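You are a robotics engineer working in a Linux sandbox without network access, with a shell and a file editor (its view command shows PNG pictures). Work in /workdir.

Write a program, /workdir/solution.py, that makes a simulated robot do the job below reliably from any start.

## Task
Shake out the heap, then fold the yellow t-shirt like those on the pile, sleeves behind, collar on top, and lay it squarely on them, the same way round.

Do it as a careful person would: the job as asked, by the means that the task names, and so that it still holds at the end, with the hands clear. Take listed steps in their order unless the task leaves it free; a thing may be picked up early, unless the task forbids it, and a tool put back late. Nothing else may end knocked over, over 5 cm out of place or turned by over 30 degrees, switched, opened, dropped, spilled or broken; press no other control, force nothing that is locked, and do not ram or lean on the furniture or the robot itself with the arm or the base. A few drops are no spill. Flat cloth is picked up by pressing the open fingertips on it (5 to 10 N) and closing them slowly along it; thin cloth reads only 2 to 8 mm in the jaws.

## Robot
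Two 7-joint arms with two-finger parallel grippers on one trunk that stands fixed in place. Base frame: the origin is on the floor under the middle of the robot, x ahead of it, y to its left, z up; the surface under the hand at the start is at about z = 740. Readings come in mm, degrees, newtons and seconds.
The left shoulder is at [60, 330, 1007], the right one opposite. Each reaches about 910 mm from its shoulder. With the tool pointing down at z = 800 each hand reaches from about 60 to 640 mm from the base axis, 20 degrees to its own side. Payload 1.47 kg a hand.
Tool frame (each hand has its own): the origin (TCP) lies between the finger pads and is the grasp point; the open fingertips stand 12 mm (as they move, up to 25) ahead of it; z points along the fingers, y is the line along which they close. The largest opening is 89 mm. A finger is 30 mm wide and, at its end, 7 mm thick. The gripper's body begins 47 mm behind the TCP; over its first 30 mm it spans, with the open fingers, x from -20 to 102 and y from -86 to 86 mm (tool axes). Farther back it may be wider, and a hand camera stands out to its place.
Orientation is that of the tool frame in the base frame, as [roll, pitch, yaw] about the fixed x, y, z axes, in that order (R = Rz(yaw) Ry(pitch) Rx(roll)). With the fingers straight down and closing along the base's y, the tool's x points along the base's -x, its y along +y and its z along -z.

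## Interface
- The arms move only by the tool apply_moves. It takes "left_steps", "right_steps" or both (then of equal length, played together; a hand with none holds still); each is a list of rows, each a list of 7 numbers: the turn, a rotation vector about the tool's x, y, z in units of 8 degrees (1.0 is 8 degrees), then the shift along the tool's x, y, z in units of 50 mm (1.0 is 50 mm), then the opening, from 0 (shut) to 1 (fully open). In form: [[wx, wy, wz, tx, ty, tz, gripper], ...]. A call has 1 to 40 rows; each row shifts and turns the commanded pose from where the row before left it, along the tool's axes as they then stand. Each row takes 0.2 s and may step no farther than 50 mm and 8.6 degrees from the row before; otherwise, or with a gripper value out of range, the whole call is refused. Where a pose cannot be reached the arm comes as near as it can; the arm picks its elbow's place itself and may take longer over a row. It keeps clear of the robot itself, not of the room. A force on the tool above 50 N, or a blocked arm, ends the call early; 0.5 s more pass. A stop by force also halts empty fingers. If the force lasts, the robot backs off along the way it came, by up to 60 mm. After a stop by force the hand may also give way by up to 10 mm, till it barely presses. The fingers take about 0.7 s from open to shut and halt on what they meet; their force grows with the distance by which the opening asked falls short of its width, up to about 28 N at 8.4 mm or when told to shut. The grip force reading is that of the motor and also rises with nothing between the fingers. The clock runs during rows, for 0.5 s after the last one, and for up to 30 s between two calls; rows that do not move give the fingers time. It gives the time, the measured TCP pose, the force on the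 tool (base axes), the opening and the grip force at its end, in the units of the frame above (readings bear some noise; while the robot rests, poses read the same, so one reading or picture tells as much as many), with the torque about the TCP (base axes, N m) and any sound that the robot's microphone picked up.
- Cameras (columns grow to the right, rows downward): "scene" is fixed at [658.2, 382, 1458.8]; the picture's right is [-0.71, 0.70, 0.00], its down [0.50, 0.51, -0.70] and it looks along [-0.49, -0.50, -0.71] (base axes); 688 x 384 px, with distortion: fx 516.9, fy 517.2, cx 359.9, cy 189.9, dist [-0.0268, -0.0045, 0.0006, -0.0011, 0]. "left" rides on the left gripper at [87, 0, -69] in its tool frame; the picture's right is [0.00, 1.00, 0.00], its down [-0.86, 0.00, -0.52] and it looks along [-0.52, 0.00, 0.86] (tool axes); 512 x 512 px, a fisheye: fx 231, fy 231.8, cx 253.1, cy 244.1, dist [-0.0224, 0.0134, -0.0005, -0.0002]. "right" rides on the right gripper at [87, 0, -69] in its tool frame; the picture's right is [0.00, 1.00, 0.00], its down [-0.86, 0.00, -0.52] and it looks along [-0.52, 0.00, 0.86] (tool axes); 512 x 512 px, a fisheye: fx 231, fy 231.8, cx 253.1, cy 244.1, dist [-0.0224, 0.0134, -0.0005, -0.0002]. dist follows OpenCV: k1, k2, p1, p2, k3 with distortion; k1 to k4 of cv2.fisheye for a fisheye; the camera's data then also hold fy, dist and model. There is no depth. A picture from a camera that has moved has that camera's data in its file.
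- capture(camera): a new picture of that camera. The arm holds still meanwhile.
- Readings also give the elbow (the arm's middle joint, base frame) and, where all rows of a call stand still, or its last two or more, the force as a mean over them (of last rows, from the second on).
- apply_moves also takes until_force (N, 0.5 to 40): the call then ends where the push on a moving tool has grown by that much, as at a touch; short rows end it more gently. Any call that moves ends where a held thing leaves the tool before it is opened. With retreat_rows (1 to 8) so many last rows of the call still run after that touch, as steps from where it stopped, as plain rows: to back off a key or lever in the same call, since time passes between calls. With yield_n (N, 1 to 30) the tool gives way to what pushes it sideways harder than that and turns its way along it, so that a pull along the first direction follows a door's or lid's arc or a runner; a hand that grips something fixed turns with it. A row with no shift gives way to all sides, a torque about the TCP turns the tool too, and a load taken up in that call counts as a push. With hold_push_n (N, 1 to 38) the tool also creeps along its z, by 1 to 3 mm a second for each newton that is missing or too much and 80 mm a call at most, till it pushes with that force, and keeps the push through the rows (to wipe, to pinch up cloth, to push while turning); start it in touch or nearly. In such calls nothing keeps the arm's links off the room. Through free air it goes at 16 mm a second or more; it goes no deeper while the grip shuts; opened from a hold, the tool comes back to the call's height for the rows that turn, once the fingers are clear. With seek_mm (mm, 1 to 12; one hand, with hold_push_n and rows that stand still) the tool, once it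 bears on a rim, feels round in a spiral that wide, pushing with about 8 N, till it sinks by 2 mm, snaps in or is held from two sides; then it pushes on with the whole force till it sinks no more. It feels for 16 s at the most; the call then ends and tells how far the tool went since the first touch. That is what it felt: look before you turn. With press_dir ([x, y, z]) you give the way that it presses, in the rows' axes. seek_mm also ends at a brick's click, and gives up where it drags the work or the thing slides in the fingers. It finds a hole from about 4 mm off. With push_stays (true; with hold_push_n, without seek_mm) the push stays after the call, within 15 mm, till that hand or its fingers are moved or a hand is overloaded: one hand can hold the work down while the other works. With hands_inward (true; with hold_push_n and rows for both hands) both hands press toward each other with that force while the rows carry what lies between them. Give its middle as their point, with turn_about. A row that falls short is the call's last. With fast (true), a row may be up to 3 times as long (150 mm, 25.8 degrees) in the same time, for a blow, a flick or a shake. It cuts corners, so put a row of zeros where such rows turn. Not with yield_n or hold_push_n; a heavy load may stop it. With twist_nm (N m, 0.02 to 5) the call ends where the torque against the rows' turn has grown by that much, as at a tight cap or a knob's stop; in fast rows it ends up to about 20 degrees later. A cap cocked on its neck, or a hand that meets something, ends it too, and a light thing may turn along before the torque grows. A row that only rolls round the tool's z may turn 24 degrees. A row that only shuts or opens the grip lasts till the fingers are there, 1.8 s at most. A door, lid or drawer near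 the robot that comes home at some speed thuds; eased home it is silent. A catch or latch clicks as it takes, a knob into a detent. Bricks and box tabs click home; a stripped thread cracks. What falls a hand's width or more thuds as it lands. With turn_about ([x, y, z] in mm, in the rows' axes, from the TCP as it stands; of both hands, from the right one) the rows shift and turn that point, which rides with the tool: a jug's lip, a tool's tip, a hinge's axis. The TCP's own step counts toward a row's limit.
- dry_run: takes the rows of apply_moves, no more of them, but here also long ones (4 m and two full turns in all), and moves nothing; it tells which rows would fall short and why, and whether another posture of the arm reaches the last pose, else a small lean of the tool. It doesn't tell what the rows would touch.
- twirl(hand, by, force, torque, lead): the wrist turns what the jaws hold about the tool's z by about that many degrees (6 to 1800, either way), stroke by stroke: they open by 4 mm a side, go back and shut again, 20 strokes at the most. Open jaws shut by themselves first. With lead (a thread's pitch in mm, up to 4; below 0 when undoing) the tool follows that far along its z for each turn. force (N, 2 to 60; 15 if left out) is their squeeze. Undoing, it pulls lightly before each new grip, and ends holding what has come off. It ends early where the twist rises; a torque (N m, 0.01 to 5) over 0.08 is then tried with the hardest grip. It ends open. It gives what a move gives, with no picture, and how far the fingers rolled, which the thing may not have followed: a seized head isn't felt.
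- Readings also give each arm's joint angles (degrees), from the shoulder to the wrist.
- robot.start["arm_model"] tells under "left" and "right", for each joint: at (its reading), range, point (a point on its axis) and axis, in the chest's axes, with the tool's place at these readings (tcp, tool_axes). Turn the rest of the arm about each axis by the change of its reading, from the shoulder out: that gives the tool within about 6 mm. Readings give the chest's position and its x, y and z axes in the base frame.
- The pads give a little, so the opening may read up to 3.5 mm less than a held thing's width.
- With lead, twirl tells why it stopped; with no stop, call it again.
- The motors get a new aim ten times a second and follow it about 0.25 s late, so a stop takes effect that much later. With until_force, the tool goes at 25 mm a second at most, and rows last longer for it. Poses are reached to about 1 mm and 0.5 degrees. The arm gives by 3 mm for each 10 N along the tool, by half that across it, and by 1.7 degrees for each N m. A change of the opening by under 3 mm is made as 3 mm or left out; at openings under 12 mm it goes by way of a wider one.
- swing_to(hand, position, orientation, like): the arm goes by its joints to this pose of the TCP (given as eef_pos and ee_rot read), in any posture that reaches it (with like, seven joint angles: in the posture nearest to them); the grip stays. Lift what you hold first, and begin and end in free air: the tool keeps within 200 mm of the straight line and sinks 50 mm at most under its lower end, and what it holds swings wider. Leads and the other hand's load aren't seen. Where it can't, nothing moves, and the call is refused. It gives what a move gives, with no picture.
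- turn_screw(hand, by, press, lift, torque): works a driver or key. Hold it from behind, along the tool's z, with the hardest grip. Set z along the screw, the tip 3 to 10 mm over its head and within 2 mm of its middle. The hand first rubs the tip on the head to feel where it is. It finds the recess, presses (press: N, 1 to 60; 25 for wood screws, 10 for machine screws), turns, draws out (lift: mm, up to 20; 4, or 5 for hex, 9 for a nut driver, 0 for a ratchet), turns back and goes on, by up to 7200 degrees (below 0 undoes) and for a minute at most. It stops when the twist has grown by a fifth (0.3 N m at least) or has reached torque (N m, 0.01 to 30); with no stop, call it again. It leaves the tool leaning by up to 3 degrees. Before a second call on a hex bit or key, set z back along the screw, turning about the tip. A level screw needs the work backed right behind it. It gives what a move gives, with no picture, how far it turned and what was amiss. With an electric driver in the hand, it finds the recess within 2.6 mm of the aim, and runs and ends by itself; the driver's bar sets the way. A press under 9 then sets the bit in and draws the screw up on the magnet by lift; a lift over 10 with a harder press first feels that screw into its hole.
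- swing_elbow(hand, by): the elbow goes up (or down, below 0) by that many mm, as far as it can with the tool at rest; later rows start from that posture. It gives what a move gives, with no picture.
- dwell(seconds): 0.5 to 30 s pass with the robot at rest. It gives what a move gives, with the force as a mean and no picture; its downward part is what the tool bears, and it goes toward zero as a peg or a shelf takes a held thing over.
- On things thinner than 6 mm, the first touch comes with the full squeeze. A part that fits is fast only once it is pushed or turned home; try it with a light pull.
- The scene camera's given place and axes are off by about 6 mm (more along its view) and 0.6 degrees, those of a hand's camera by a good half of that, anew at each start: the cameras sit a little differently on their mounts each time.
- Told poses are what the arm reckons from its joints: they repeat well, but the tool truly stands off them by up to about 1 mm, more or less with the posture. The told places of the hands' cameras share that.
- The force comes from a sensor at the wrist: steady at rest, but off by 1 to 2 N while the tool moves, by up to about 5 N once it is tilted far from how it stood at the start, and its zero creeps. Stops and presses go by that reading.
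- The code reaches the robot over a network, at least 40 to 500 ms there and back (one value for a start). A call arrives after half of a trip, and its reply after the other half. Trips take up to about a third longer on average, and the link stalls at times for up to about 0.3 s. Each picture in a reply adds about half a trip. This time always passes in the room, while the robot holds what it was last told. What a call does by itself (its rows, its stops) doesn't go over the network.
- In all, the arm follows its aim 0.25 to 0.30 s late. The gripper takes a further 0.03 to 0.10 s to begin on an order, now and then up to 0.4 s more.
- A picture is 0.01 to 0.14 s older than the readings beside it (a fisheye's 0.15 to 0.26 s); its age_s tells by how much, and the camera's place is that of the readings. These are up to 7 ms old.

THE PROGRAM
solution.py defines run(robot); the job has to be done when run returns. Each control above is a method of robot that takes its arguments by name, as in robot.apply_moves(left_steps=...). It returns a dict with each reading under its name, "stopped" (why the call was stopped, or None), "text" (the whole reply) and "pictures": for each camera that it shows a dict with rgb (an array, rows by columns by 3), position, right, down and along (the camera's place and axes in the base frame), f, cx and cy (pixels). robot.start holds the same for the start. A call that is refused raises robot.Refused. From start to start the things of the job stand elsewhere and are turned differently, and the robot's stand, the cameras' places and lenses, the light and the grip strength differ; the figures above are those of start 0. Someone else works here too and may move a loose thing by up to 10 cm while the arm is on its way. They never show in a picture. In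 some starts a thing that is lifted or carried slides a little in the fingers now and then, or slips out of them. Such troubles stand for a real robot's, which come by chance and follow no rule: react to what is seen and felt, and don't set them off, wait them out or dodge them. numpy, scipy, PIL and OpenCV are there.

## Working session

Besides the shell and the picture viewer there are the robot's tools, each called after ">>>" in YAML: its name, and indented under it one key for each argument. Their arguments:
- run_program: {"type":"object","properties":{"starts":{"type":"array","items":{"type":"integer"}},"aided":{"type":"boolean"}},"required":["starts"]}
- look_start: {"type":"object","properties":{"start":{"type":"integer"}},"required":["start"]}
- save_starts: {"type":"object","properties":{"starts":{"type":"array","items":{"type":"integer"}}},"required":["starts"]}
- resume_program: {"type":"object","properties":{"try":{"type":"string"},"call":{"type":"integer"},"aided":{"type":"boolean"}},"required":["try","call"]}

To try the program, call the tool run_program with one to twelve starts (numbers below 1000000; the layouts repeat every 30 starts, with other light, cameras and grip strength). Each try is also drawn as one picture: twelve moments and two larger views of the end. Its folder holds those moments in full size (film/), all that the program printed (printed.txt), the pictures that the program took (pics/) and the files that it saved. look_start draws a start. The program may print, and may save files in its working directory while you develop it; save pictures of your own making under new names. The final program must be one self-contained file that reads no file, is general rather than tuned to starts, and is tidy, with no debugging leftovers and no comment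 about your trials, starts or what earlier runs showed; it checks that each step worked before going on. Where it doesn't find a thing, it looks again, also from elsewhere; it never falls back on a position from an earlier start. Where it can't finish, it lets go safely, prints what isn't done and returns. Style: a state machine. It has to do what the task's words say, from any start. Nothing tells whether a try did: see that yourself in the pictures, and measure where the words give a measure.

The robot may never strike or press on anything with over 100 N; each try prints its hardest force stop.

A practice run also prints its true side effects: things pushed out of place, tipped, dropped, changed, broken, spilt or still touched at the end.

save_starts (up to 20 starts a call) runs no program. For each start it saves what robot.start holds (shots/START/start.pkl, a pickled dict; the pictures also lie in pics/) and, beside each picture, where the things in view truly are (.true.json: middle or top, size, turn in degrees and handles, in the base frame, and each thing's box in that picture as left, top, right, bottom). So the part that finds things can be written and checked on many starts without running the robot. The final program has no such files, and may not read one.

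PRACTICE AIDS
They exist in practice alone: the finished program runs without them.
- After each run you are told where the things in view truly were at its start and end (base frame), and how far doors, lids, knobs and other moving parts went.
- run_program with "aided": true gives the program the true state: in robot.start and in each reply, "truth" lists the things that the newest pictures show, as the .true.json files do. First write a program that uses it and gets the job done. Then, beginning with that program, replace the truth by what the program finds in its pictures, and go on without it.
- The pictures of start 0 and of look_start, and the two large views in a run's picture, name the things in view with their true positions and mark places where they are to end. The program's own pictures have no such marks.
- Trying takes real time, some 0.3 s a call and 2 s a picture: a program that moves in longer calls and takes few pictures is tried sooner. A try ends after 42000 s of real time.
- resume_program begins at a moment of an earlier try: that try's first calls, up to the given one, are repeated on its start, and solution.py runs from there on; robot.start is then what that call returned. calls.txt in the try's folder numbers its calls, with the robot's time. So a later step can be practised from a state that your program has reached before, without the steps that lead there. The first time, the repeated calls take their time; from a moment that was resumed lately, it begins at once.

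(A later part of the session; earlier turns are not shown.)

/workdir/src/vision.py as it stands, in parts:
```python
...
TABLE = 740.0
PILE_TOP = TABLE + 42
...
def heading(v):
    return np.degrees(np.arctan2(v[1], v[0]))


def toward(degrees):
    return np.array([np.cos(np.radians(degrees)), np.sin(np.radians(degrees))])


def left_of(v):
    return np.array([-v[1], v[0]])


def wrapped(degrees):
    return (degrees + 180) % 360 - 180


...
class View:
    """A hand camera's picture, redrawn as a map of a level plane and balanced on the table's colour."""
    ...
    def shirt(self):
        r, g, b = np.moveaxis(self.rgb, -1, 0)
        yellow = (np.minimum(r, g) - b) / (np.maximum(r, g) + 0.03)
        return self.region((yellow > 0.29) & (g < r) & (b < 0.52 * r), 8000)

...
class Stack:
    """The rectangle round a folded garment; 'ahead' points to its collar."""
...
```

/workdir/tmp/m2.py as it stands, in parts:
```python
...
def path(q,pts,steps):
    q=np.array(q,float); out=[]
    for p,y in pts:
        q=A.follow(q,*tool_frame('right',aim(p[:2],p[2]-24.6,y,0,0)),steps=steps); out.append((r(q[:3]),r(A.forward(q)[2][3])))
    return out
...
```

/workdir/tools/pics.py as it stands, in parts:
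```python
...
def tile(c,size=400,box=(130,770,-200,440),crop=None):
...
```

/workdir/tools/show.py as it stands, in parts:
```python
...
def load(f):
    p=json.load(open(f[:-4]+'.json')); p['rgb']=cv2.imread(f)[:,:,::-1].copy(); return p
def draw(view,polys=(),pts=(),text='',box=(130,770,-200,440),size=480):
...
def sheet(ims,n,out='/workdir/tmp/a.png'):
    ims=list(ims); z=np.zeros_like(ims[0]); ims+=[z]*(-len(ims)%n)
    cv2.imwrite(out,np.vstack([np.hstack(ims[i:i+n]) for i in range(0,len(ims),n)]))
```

>>> run_program:
  starts: [100,101,102,103,104,105,106,107,108,109,110,111]

```text
start 100: the program ran to its end; ended at 278 s after 114 calls; force stops 0; side effects: none; picture: runs/019_start100/film.png
truly, at the start (base frame, mm): yellow t-shirt middle [390.0, 58.0, 772.0], its own corners (two of the hem, then the upper outer ends) [[469.0, 63.0, 741.0], [397.0, 54.0, 741.0], [341.0, 156.0, 741.0], [445.0, -19.0, 741.0]], the middle of its top edge [306.0, 80.0, 745.0], 21% lying open; red towel middle [630.0, -296.0, 765.0], its own corners [[577.0, -316.0, 744.0], [630.0, -410.0, 743.0], [625.0, -278.0, 816.0], [676.0, -128.0, 741.0]], 20% lying open; bamboo tray middle [373.0, 487.0, 751.0], turned -90.0 degrees; stone caddy middle [624.0, 357.0, 751.0], turned -90.0 degrees; folded green t-shirt middle [361.0, -394.0, 771.0], turned -93.0 degrees; folded blue t-shirt middle [371.0, -393.0, 750.0], turned -95.0 degrees; green soap bar middle [578.0, 497.0, 754.0], turned -82.0 degrees
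truly, at the end (base frame, mm): yellow t-shirt middle [338.0, -390.0, 795.0], its own corners (two of the hem, then the upper outer ends) [[389.0, -366.0, 790.0], [401.0, -441.0, 788.0], [397.0, -359.0, 801.0], [397.0, -423.0, 783.0]], the middle of its top edge [459.0, -394.0, 783.0], 30% lying open; folded green t-shirt middle [360.0, -394.0, 771.0], turned -93.0 degrees; folded blue t-shirt middle [370.0, -393.0, 750.0], turned -95.0 degrees; red towel middle [630.0, -296.0, 765.0], its own corners [[577.0, -316.0, 744.0], [630.0, -410.0, 743.0], [625.0, -278.0, 816.0], [676.0, -128.0, 741.0]], 20% lying open
The shirt lies folded on the pile.

start 101: the program ran to its end; ended at 155 s after 66 calls; force stops 0; side effects: none; picture: runs/019_start101/film.png
truly, at the start (base frame, mm): yellow t-shirt middle [396.0, 76.0, 772.0], its own corners (two of the hem, then the upper outer ends) [[317.0, 72.0, 741.0], [389.0, 80.0, 741.0], [445.0, -22.0, 741.0], [341.0, 153.0, 741.0]], the middle of its top edge [480.0, 54.0, 745.0], 21% lying open; bamboo tray middle [373.0, 487.0, 751.0], turned -90.0 degrees; stone caddy middle [625.0, 357.0, 751.0], turned -90.0 degrees; green soap bar middle [578.0, 497.0, 754.0], turned -82.0 degrees; wooden pot brush middle [663.0, 492.0, 774.0], turned -90.0 degrees; folded green t-shirt middle [392.0, -305.0, 771.0], turned -85.0 degrees; sink stopper middle [583.0, 587.0, 757.0], turned -90.0 degrees; folded blue t-shirt middle [404.0, -298.0, 750.0], turned -88.0 degrees; amber soap bottle middle [668.0, 577.0, 787.0], turned -90.0 degrees; steel pourer middle [728.0, 437.0, 761.0], turned -90.0 degrees
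truly, at the end (base frame, mm): yellow t-shirt middle [372.0, -305.0, 796.0], its own corners (two of the hem, then the upper outer ends) [[439.0, -264.0, 787.0], [432.0, -348.0, 797.0], [443.0, -269.0, 795.0], [410.0, -315.0, 795.0]], the middle of its top edge [493.0, -290.0, 783.0], 30% lying open; folded green t-shirt middle [390.0, -306.0, 771.0], turned -85.0 degrees; folded blue t-shirt middle [402.0, -298.0, 750.0], turned -88.0 degrees; red towel middle [630.0, -296.0, 764.0], its own corners [[577.0, -316.0, 744.0], [630.0, -410.0, 743.0], [638.0, -285.0, 825.0], [676.0, -129.0, 741.0]], 20% lying open
The shirt lies folded on the pile.

start 102: the program ran to its end; ended at 147 s after 65 calls; force stops 0; side effects: none; picture: runs/019_start102/film.png
truly, at the start (base frame, mm): yellow t-shirt middle [396.0, 76.0, 772.0], its own corners (two of the hem, then the upper outer ends) [[317.0, 72.0, 741.0], [389.0, 80.0, 741.0], [445.0, -22.0, 741.0], [341.0, 153.0, 741.0]], the middle of its top edge [480.0, 54.0, 745.0], 21% lying open; folded green t-shirt middle [370.0, -237.0, 771.0], turned -104.0 degrees; folded blue t-shirt middle [380.0, -237.0, 750.0], turned -107.0 degrees; red towel middle [630.0, -296.0, 765.0], its own corners [[577.0, -316.0, 744.0], [630.0, -410.0, 743.0], [625.0, -278.0, 816.0], [676.0, -128.0, 741.0]], 20% lying open; stone caddy middle [624.0, 357.0, 751.0], turned -90.0 degrees; bamboo tray middle [373.0, 487.0, 751.0], turned -90.0 degrees
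truly, at the end (base frame, mm): yellow t-shirt middle [354.0, -232.0, 795.0], its own corners (two of the hem, then the upper outer ends) [[409.0, -228.0, 783.0], [416.0, -289.0, 786.0], [410.0, -225.0, 803.0], [411.0, -243.0, 785.0]], the middle of its top edge [470.0, -267.0, 783.0], 31% lying open; folded green t-shirt middle [366.0, -236.0, 771.0], turned -104.0 degrees; folded blue t-shirt middle [376.0, -236.0, 750.0], turned -107.0 degrees; red towel middle [630.0, -296.0, 765.0], its own corners [[577.0, -316.0, 744.0], [630.0, -410.0, 743.0], [625.0, -278.0, 816.0], [676.0, -128.0, 741.0]], 20% lying open
The shirt lies folded on the pile.

start 103: the program ran to its end; ended at 288 s after 122 calls; force stops 0; side effects: none; picture: runs/019_start103/film.png
truly, at the start (base frame, mm): yellow t-shirt middle [390.0, 58.0, 772.0], its own corners (two of the hem, then the upper outer ends) [[469.0, 63.0, 741.0], [397.0, 54.0, 741.0], [341.0, 156.0, 741.0], [445.0, -19.0, 741.0]], the middle of its top edge [306.0, 80.0, 745.0], 21% lying open; folded green t-shirt middle [397.0, -242.0, 771.0], turned -120.0 degrees; folded blue t-shirt middle [405.0, -239.0, 750.0], turned -122.0 degrees; red towel middle [630.0, -296.0, 765.0], its own corners [[577.0, -316.0, 744.0], [630.0, -410.0, 743.0], [625.0, -278.0, 816.0], [676.0, -128.0, 741.0]], 20% lying open; bamboo tray middle [373.0, 487.0, 751.0], turned -90.0 degrees; stone caddy middle [624.0, 357.0, 751.0], turned -90.0 degrees
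truly, at the end (base frame, mm): yellow t-shirt middle [378.0, -228.0, 794.0], its own corners (two of the hem, then the upper outer ends) [[464.0, -217.0, 784.0], [396.0, -311.0, 792.0], [441.0, -244.0, 800.0], [405.0, -270.0, 792.0]], the middle of its top edge [484.0, -294.0, 783.0], 31% lying open; folded green t-shirt middle [392.0, -240.0, 771.0], turned -120.0 degrees; folded blue t-shirt middle [401.0, -238.0, 750.0], turned -123.0 degrees; red towel middle [630.0, -296.0, 764.0], its own corners [[577.0, -316.0, 744.0], [630.0, -409.0, 743.0], [638.0, -284.0, 825.0], [677.0, -128.0, 741.0]], 20% lying open
truly, parts that move: brown starter box lid flap turns from 90 (shut) to 0 (open) degrees: 0 at the start, 0 to 0 on the way, 0 at the end
turn_round: the cloth slipped out of a hand
shake_out: the arms have no room for a move
The shirt lies folded on the pile.

start 104: the program ran to its end; ended at 331 s after 123 calls; force stops 0; side effects: none; picture: runs/019_start104/film.png
truly, at the start (base frame, mm): yellow t-shirt middle [390.0, 58.0, 772.0], its own corners (two of the hem, then the upper outer ends) [[469.0, 62.0, 741.0], [397.0, 54.0, 741.0], [341.0, 156.0, 741.0], [445.0, -19.0, 741.0]], the middle of its top edge [306.0, 80.0, 745.0], 21% lying open; folded green t-shirt middle [379.0, -296.0, 771.0], turned -102.0 degrees; folded blue t-shirt middle [389.0, -297.0, 750.0], turned -104.0 degrees; stone caddy middle [625.0, 357.0, 751.0], turned -90.0 degrees; red towel middle [629.0, -296.0, 765.0], its own corners [[577.0, -316.0, 744.0], [630.0, -410.0, 743.0], [625.0, -278.0, 816.0], [676.0, -129.0, 741.0]], 20% lying open; bamboo tray middle [373.0, 487.0, 751.0], turned -90.0 degrees; green soap bar middle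 [578.0, 497.0, 754.0], turned -82.0 degrees; wooden pot brush middle [663.0, 492.0, 774.0], turned -90.0 degrees; steel pourer middle [728.0, 437.0, 761.0], turned -90.0 degrees
truly, at the end (base frame, mm): yellow t-shirt middle [355.0, -290.0, 797.0], its own corners (two of the hem, then the upper outer ends) [[420.0, -284.0, 784.0], [404.0, -370.0, 801.0], [418.0, -275.0, 804.0], [396.0, -337.0, 793.0]], the middle of its top edge [473.0, -306.0, 783.0], 29% lying open; folded green t-shirt middle [375.0, -296.0, 771.0], turned -102.0 degrees; folded blue t-shirt middle [384.0, -297.0, 750.0], turned -105.0 degrees; red towel middle [629.0, -296.0, 765.0], its own corners [[577.0, -316.0, 744.0], [630.0, -410.0, 743.0], [625.0, -278.0, 816.0], [676.0, -129.0, 741.0]], 20% lying open
truly, parts that move: brown starter box lid flap turns from 90 (shut) to 0 (open) degrees: 0 at the start, 0 to 0 on the way, 0 at the end
The shirt lies folded on the pile.

start 105: the program ran to its end; ended at 179 s after 74 calls; force stops 0; side effects: none; picture: runs/019_start105/film.png
truly, at the start (base frame, mm): yellow t-shirt middle [390.0, 58.0, 772.0], its own corners (two of the hem, then the upper outer ends) [[469.0, 62.0, 741.0], [397.0, 54.0, 741.0], [341.0, 156.0, 741.0], [445.0, -19.0, 741.0]], the middle of its top edge [306.0, 80.0, 745.0], 21% lying open; folded green t-shirt middle [398.0, -346.0, 771.0], turned -81.0 degrees; folded blue t-shirt middle [410.0, -335.0, 750.0], turned -84.0 degrees; red towel middle [629.0, -296.0, 765.0], its own corners [[577.0, -316.0, 744.0], [630.0, -410.0, 743.0], [625.0, -278.0, 816.0], [676.0, -129.0, 741.0]], 20% lying open; stone caddy middle [625.0, 357.0, 751.0], turned -90.0 degrees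; bamboo tray middle [373.0, 487.0, 751.0], turned -90.0 degrees; green soap bar middle [578.0, 497.0, 754.0], turned -82.0 degrees
truly, at the end (base frame, mm): yellow t-shirt middle [382.0, -348.0, 797.0], its own corners (two of the hem, then the upper outer ends) [[455.0, -300.0, 799.0], [437.0, -381.0, 787.0], [464.0, -329.0, 787.0], [430.0, -357.0, 791.0]], the middle of its top edge [504.0, -326.0, 783.0], 31% lying open; folded green t-shirt middle [394.0, -347.0, 771.0], turned -81.0 degrees; folded blue t-shirt middle [406.0, -336.0, 750.0], turned -84.0 degrees; red towel middle [630.0, -296.0, 764.0], its own corners [[577.0, -316.0, 744.0], [630.0, -410.0, 743.0], [639.0, -286.0, 825.0], [676.0, -129.0, 741.0]], 20% lying open
The shirt lies folded on the pile.

start 106: the program ran to its end; ended at 483 s after 194 calls; force stops 0; side effects: none; picture: runs/019_start106/film.png
truly, at the start (base frame, mm): yellow t-shirt middle [390.0, 58.0, 772.0], its own corners (two of the hem, then the upper outer ends) [[469.0, 62.0, 741.0], [397.0, 54.0, 741.0], [341.0, 156.0, 741.0], [445.0, -19.0, 741.0]], the middle of its top edge [306.0, 80.0, 745.0], 21% lying open; stone caddy middle [625.0, 357.0, 751.0], turned -90.0 degrees; bamboo tray middle [373.0, 487.0, 751.0], turned -90.0 degrees; folded green t-shirt middle [395.0, -367.0, 771.0], turned -81.0 degrees; folded blue t-shirt middle [406.0, -355.0, 750.0], turned -83.0 degrees; green soap bar middle [578.0, 497.0, 754.0], turned -82.0 degrees
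truly, at the end (base frame, mm): yellow t-shirt middle [372.0, -369.0, 796.0], its own corners (two of the hem, then the upper outer ends) [[418.0, -326.0, 784.0], [436.0, -410.0, 797.0], [416.0, -331.0, 807.0], [424.0, -375.0, 789.0]], the middle of its top edge [495.0, -353.0, 783.0], 30% lying open; folded green t-shirt middle [391.0, -368.0, 771.0], turned -80.0 degrees; folded blue t-shirt middle [402.0, -356.0, 750.0], turned -83.0 degrees; red towel middle [630.0, -296.0, 764.0], its own corners [[577.0, -316.0, 744.0], [630.0, -410.0, 743.0], [639.0, -285.0, 825.0], [676.0, -129.0, 741.0]], 20% lying open
truly, parts that move: brown starter box lid flap turns from 90 (shut) to 0 (open) degrees: 0 at the start, 0 to 0 on the way, 0 at the end
The shirt lies folded on the pile.

start 107: the program ran to its end; ended at 503 s after 213 calls; force stops 0; side effects: none; picture: runs/019_start107/film.png
truly, at the start (base frame, mm): yellow t-shirt middle [390.0, 58.0, 772.0], its own corners (two of the hem, then the upper outer ends) [[469.0, 63.0, 741.0], [397.0, 54.0, 741.0], [341.0, 156.0, 741.0], [445.0, -19.0, 741.0]], the middle of its top edge [306.0, 80.0, 745.0], 21% lying open; folded green t-shirt middle [371.0, -333.0, 771.0], turned -69.0 degrees; folded blue t-shirt middle [379.0, -325.0, 750.0], turned -71.0 degrees; red towel middle [630.0, -296.0, 765.0], its own corners [[577.0, -316.0, 744.0], [630.0, -410.0, 743.0], [625.0, -278.0, 816.0], [676.0, -128.0, 741.0]], 20% lying open; stone caddy middle [624.0, 357.0, 751.0], turned -90.0 degrees; bamboo tray middle [373.0, 487.0, 751.0], turned -90.0 degrees
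truly, at the end (base frame, mm): yellow t-shirt middle [353.0, -335.0, 797.0], its own corners (two of the hem, then the upper outer ends) [[397.0, -301.0, 793.0], [405.0, -347.0, 798.0], [401.0, -295.0, 799.0], [389.0, -333.0, 783.0]], the middle of its top edge [466.0, -287.0, 783.0], 29% lying open; folded green t-shirt middle [369.0, -334.0, 771.0], turned -68.0 degrees; folded blue t-shirt middle [377.0, -326.0, 750.0], turned -71.0 degrees; red towel middle [630.0, -296.0, 765.0], its own corners [[577.0, -316.0, 744.0], [630.0, -410.0, 743.0], [625.0, -278.0, 816.0], [676.0, -128.0, 741.0]], 20% lying open
truly, parts that move: brown starter box lid flap turns from 90 (shut) to 0 (open) degrees: 0 at the start, 0 to 0 on the way, 0 at the end
shake_out: the arms have no room for a move
The shirt lies folded on the pile.

start 108: the program ran to its end; ended at 144 s after 65 calls; force stops 0; side effects: none; picture: runs/019_start108/film.png
truly, at the start (base frame, mm): yellow t-shirt middle [396.0, 76.0, 772.0], its own corners (two of the hem, then the upper outer ends) [[317.0, 72.0, 741.0], [389.0, 80.0, 741.0], [445.0, -22.0, 741.0], [341.0, 153.0, 741.0]], the middle of its top edge [480.0, 54.0, 745.0], 21% lying open; bamboo tray middle [373.0, 487.0, 751.0], turned -90.0 degrees; stone caddy middle [624.0, 357.0, 751.0], turned -90.0 degrees; green soap bar middle [578.0, 497.0, 754.0], turned -82.0 degrees; wooden pot brush middle [663.0, 492.0, 774.0], turned -90.0 degrees; folded green t-shirt middle [360.0, -386.0, 771.0], turned -89.0 degrees; folded blue t-shirt middle [370.0, -382.0, 750.0], turned -92.0 degrees; red towel middle [630.0, -296.0, 765.0], its own corners [[577.0, -316.0, 744.0], [630.0, -410.0, 743.0],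 [625.0, -278.0, 816.0], [676.0, -128.0, 741.0]], 20% lying open; sink stopper middle [583.0, 587.0, 757.0], turned -90.0 degrees; steel pourer middle [728.0, 437.0, 761.0], turned -90.0 degrees
truly, at the end (base frame, mm): yellow t-shirt middle [341.0, -384.0, 797.0], its own corners (two of the hem, then the upper outer ends) [[398.0, -347.0, 784.0], [394.0, -431.0, 802.0], [397.0, -327.0, 802.0], [407.0, -406.0, 795.0]], the middle of its top edge [462.0, -383.0, 783.0], 29% lying open; folded green t-shirt middle [355.0, -385.0, 771.0], turned -89.0 degrees; folded blue t-shirt middle [365.0, -381.0, 750.0], turned -91.0 degrees; red towel middle [630.0, -296.0, 765.0], its own corners [[577.0, -316.0, 744.0], [630.0, -410.0, 743.0], [625.0, -278.0, 816.0], [676.0, -128.0, 741.0]], 20% lying open
The shirt lies folded on the pile.

start 109: the program ran to its end; ended at 164 s after 66 calls; force stops 0; side effects: none; picture: runs/019_start109/film.png
truly, at the start (base frame, mm): yellow t-shirt middle [396.0, 76.0, 772.0], its own corners (two of the hem, then the upper outer ends) [[317.0, 72.0, 741.0], [389.0, 80.0, 741.0], [445.0, -22.0, 741.0], [341.0, 153.0, 741.0]], the middle of its top edge [480.0, 54.0, 745.0], 21% lying open; bamboo tray middle [373.0, 487.0, 751.0], turned -90.0 degrees; stone caddy middle [625.0, 357.0, 751.0], turned -90.0 degrees; green soap bar middle [578.0, 497.0, 754.0], turned -82.0 degrees; wooden pot brush middle [663.0, 492.0, 774.0], turned -90.0 degrees; folded green t-shirt middle [371.0, -354.0, 771.0], turned -107.0 degrees; sink stopper middle [583.0, 587.0, 757.0], turned -90.0 degrees; folded blue t-shirt middle [381.0, -352.0, 750.0], turned -110.0 degrees; steel pourer middle [728.0,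 437.0, 761.0], turned -90.0 degrees; amber soap bottle middle [668.0, 577.0, 787.0], turned -90.0 degrees
truly, at the end (base frame, mm): yellow t-shirt middle [357.0, -346.0, 797.0], its own corners (two of the hem, then the upper outer ends) [[435.0, -340.0, 792.0], [366.0, -404.0, 799.0], [429.0, -348.0, 797.0], [406.0, -389.0, 782.0]], the middle of its top edge [476.0, -370.0, 783.0], 30% lying open; folded green t-shirt middle [368.0, -353.0, 771.0], turned -107.0 degrees; folded blue t-shirt middle [377.0, -351.0, 750.0], turned -110.0 degrees; red towel middle [629.0, -296.0, 765.0], its own corners [[577.0, -316.0, 744.0], [630.0, -410.0, 743.0], [625.0, -278.0, 816.0], [676.0, -129.0, 741.0]], 20% lying open
The shirt lies folded on the pile.

start 110: the program ran to its end; ended at 161 s after 65 calls; force stops 0; side effects: none; picture: runs/019_start110/film.png
truly, at the start (base frame, mm): yellow t-shirt middle [396.0, 76.0, 772.0], its own corners (two of the hem, then the upper outer ends) [[317.0, 72.0, 741.0], [389.0, 80.0, 741.0], [445.0, -22.0, 741.0], [341.0, 153.0, 741.0]], the middle of its top edge [480.0, 54.0, 745.0], 21% lying open; folded green t-shirt middle [351.0, -287.0, 771.0], turned -98.0 degrees; folded blue t-shirt middle [361.0, -290.0, 750.0], turned -101.0 degrees; bamboo tray middle [373.0, 487.0, 751.0], turned -90.0 degrees; red towel middle [630.0, -296.0, 765.0], its own corners [[577.0, -316.0, 744.0], [630.0, -410.0, 743.0], [625.0, -278.0, 816.0], [676.0, -128.0, 741.0]], 20% lying open; stone caddy middle [624.0, 357.0, 751.0], turned -90.0 degrees; green soap bar middle [578.0, 497.0, 754.0], turned -82.0 degrees; wooden pot brush middle [663.0, 492.0, 774.0], turned -90.0 degrees; sink stopper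 middle [583.0, 587.0, 757.0], turned -90.0 degrees
truly, at the end (base frame, mm): yellow t-shirt middle [333.0, -277.0, 798.0], its own corners (two of the hem, then the upper outer ends) [[389.0, -237.0, 787.0], [366.0, -330.0, 786.0], [392.0, -298.0, 799.0], [380.0, -301.0, 783.0]], the middle of its top edge [458.0, -289.0, 783.0], 31% lying open; folded green t-shirt middle [349.0, -287.0, 771.0], turned -98.0 degrees; folded blue t-shirt middle [359.0, -290.0, 750.0], turned -101.0 degrees; red towel middle [630.0, -296.0, 765.0], its own corners [[577.0, -316.0, 744.0], [630.0, -410.0, 743.0], [625.0, -278.0, 816.0], [676.0, -128.0, 741.0]], 20% lying open
The shirt lies folded on the pile.

start 111: the program ran to its end; ended at 173 s after 74 calls; force stops 0; side effects: none; picture: runs/019_start111/film.png
truly, at the start (base frame, mm): yellow t-shirt middle [390.0, 58.0, 772.0], its own corners (two of the hem, then the upper outer ends) [[469.0, 63.0, 741.0], [397.0, 54.0, 741.0], [341.0, 156.0, 741.0], [445.0, -19.0, 741.0]], the middle of its top edge [306.0, 80.0, 745.0], 21% lying open; folded green t-shirt middle [393.0, -357.0, 771.0], turned -68.0 degrees; folded blue t-shirt middle [401.0, -349.0, 750.0], turned -71.0 degrees; red towel middle [630.0, -296.0, 765.0], its own corners [[577.0, -316.0, 744.0], [630.0, -410.0, 743.0], [625.0, -278.0, 816.0], [676.0, -128.0, 741.0]], 20% lying open; stone caddy middle [624.0, 357.0, 751.0], turned -90.0 degrees; bamboo tray middle [373.0, 487.0, 751.0], turned -90.0 degrees
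truly, at the end (base frame, mm): yellow t-shirt middle [367.0, -354.0, 796.0], its own corners (two of the hem, then the upper outer ends) [[418.0, -286.0, 784.0], [436.0, -377.0, 784.0], [409.0, -321.0, 800.0], [414.0, -382.0, 793.0]], the middle of its top edge [480.0, -306.0, 783.0], 30% lying open; folded green t-shirt middle [390.0, -358.0, 771.0], turned -68.0 degrees; folded blue t-shirt middle [398.0, -350.0, 750.0], turned -70.0 degrees; red towel middle [630.0, -296.0, 764.0], its own corners [[577.0, -316.0, 744.0], [630.0, -410.0, 743.0], [638.0, -285.0, 825.0], [677.0, -128.0, 741.0]], 20% lying open
The shirt lies folded on the pile.
```

```bash
cd /workdir; cat runs/019_start101/printed.txt | cut -c1-300; ls runs/019_start101 runs/019_start101/film; cat > tmp/u1.py <<'E'
"""end states of unaided runs: python u1.py BATCH truthfile; truthfile lines: start gx gy gyaw neckx necky"""
import sys; sys.path.insert(0,'/workdir/tools')
from pics import *
b=sys.argv[1]; ims=[]; S=330
for l in open(sys.argv[2]):
    n,gx,gy,yaw,nx,ny=map(int,l.split()); run=f'/workdir/runs/{b}_start{n}'
    F=[x for x in sorted(glob.glob(run+'/pics/*.png')) if '/000_' not in x]; P=[load(f) for f in F]; cam=[f[:-4].split('_')[-1] for f in F]
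    k=[i for i,p in enumerate(P) if cam[i]=='left' and p['right'][1]*P[1]['right'][1]<0][0]
    c=[View(P[i]).shirt().centre for i in (k-1,k,k+1)]; E=c[2]-(c[0]+c[1])/2
    L=lambda p:dict(p,position=np.array(p['position'])-np.r_[E,0])
    sh=View(L(P[-2]),TABLE+6); K=Stack(sh.shirt(),np.array([1,0]))
    v=View(L(P[-1]),PILE_TOP+25); y=v.shirt(); a=toward(yaw+90); A=np.array([a,left_of(a)]); g=np.array([gx,gy]); e=(y.edge-g)@A.T
    lo,hi=e.min(0),e.max(0); fill=y.area/np.prod(hi-lo+2); Q=Stack(y,a)
    print(n,'strip',round(K.width),'| along %d..%d side %d..%d'%(lo[0],hi[0],lo[1],hi[1]),'size',(hi-lo).round(),'beyond',np.r_[-lo-(114.5,94.5),hi-(114.5,94.5)].round().astype(int),'fill %.2f'%fill,'turn %.0f'%wrapped(heading(Q.ahead)-yaw-90),'neck',(((nx,ny)-g)@A.T).round())
    ims.append(np.ascontiguousarray(draw(sh,[],[],text=str(n),box=(200,700,-150,350),size=S)))
    ims.append(np.ascontiguousarray(draw(v,[(g+np.array([(1,1),(1,-1),(-1,-1),(-1,1)])*(114.5,94.5)@A,(255,0,0))],[((nx,ny),(0,0,255))],text=str(n),box=(gx-160,gx+160,gy-160,gy+160),size=S)))
sheet([cv2.resize(k,(S,S)) for k in ims],6,'/workdir/tmp/v.png')
E
cat > tmp/019.txt <<'E'
100 360 -394 -93 459 -394
101 390 -306 -85 493 -290
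102 366 -236 -104 470 -267
103 392 -240 -120 484 -294
104 375 -296 -102 473 -306
105 394 -347 -81 504 -326
106 391 -368 -80 495 -353
107 369 -334 -68 466 -287
108 355 -385 -89 462 -383
109 368 -353 -107 476 -370
110 349 -287 -98 458 -289
111 390 -358 -68 480 -306
E
python tmp/u1.py 019 tmp/019.txt
cat > tmp/u2.py <<'E'
"""all left pictures of unaided runs"""
import sys; sys.path.insert(0,'/workdir/tools')
from pics import *
b=sys.argv[1]; N=int(sys.argv[3]); first=int(sys.argv[4]); S=2000//N; ims=[]
for n in eval(sys.argv[2]):
    F=[x for x in sorted(glob.glob(f'/workdir/runs/{b}_start{n}/pics/*_left.png')) if '/000_' not in x][first:]
    if len(sys.argv)>5: F=F[:int(sys.argv[5])]
    row=[cv2.resize(tile(('','left',f,int(f.split('/')[-1][:3])),S,box=(150,730,-180,400)),(S,S)) for f in F]
    ims+=row+[np.zeros((S,S,3),'u1')]*(-len(row)%N)
sheet(ims,N,'/workdir/tmp/a.png')
E
python tmp/u2.py 019 "(100,103,104,106,107,105,111)" 9 1
```

```text
The shirt lies folded on the pile.
runs/019_start101:
calls.txt
film
film.png
pics
printed.txt
solution.py

runs/019_start101/film:
00_0s.png
01_13s.png
02_30s.png
03_40s.png
04_58s.png
05_69s.png
06_86s.png
07_98s.png
08_113s.png
09_127s.png
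10_146s.png
11_155s.png
100 strip 188 | along -135..114 side -97..101 size [250. 199.] beyond [21  3  0  7] fill 0.85 turn 1 neck [99.  5.]
101 strip 185 | along -117..116 side -96..97 size [234. 195.] beyond [3 2 2 3] fill 0.88 turn -0 neck [104.   7.]
102 strip 194 | along -116..124 side -98..105 size [241. 203.] beyond [ 2  4 10 11] fill 0.88 turn 3 neck [108.  -5.]
103 strip 188 | along -118..119 side -98..101 size [237. 199.] beyond [4 4 5 7] fill 0.88 turn 2 neck [107.  -1.]
104 strip 187 | along -119..115 side -92..98 size [235. 191.] beyond [ 5 -2  1  4] fill 0.88 turn 1 neck [98. 11.]
105 strip 188 | along -114..126 side -95..99 size [241. 195.] beyond [ 0  1 12  5] fill 0.87 turn 2 neck [112.   4.]
106 strip 188 | along -119..118 side -100..91 size [238. 191.] beyond [ 5  6  4 -3] fill 0.90 turn 0 neck [105.  -3.]
107 strip 181 | along -110..118 side -91..96 size [229. 188.] beyond [-4 -3  4  2] fill 0.88 turn 0 neck [108.   7.]
108 strip 185 | along -129..120 side -89..95 size [250. 185.] beyond [15 -5  6  1] fill 0.84 turn 4 neck [107.   0.]
109 strip 182 | along -112..127 side -93..99 size [240. 193.] beyond [-2 -1 13  5] fill 0.88 turn 2 neck [108.  15.]
110 strip 194 | along -123..121 side -104..106 size [245. 211.] beyond [ 9 10  7 12] fill 0.83 turn 3 neck [108.  13.]
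111 strip 189 | along -120..115 side -94..98 size [236. 193.] beyond [6 0 1 4] fill 0.88 turn 1 neck [103.  14.]
```

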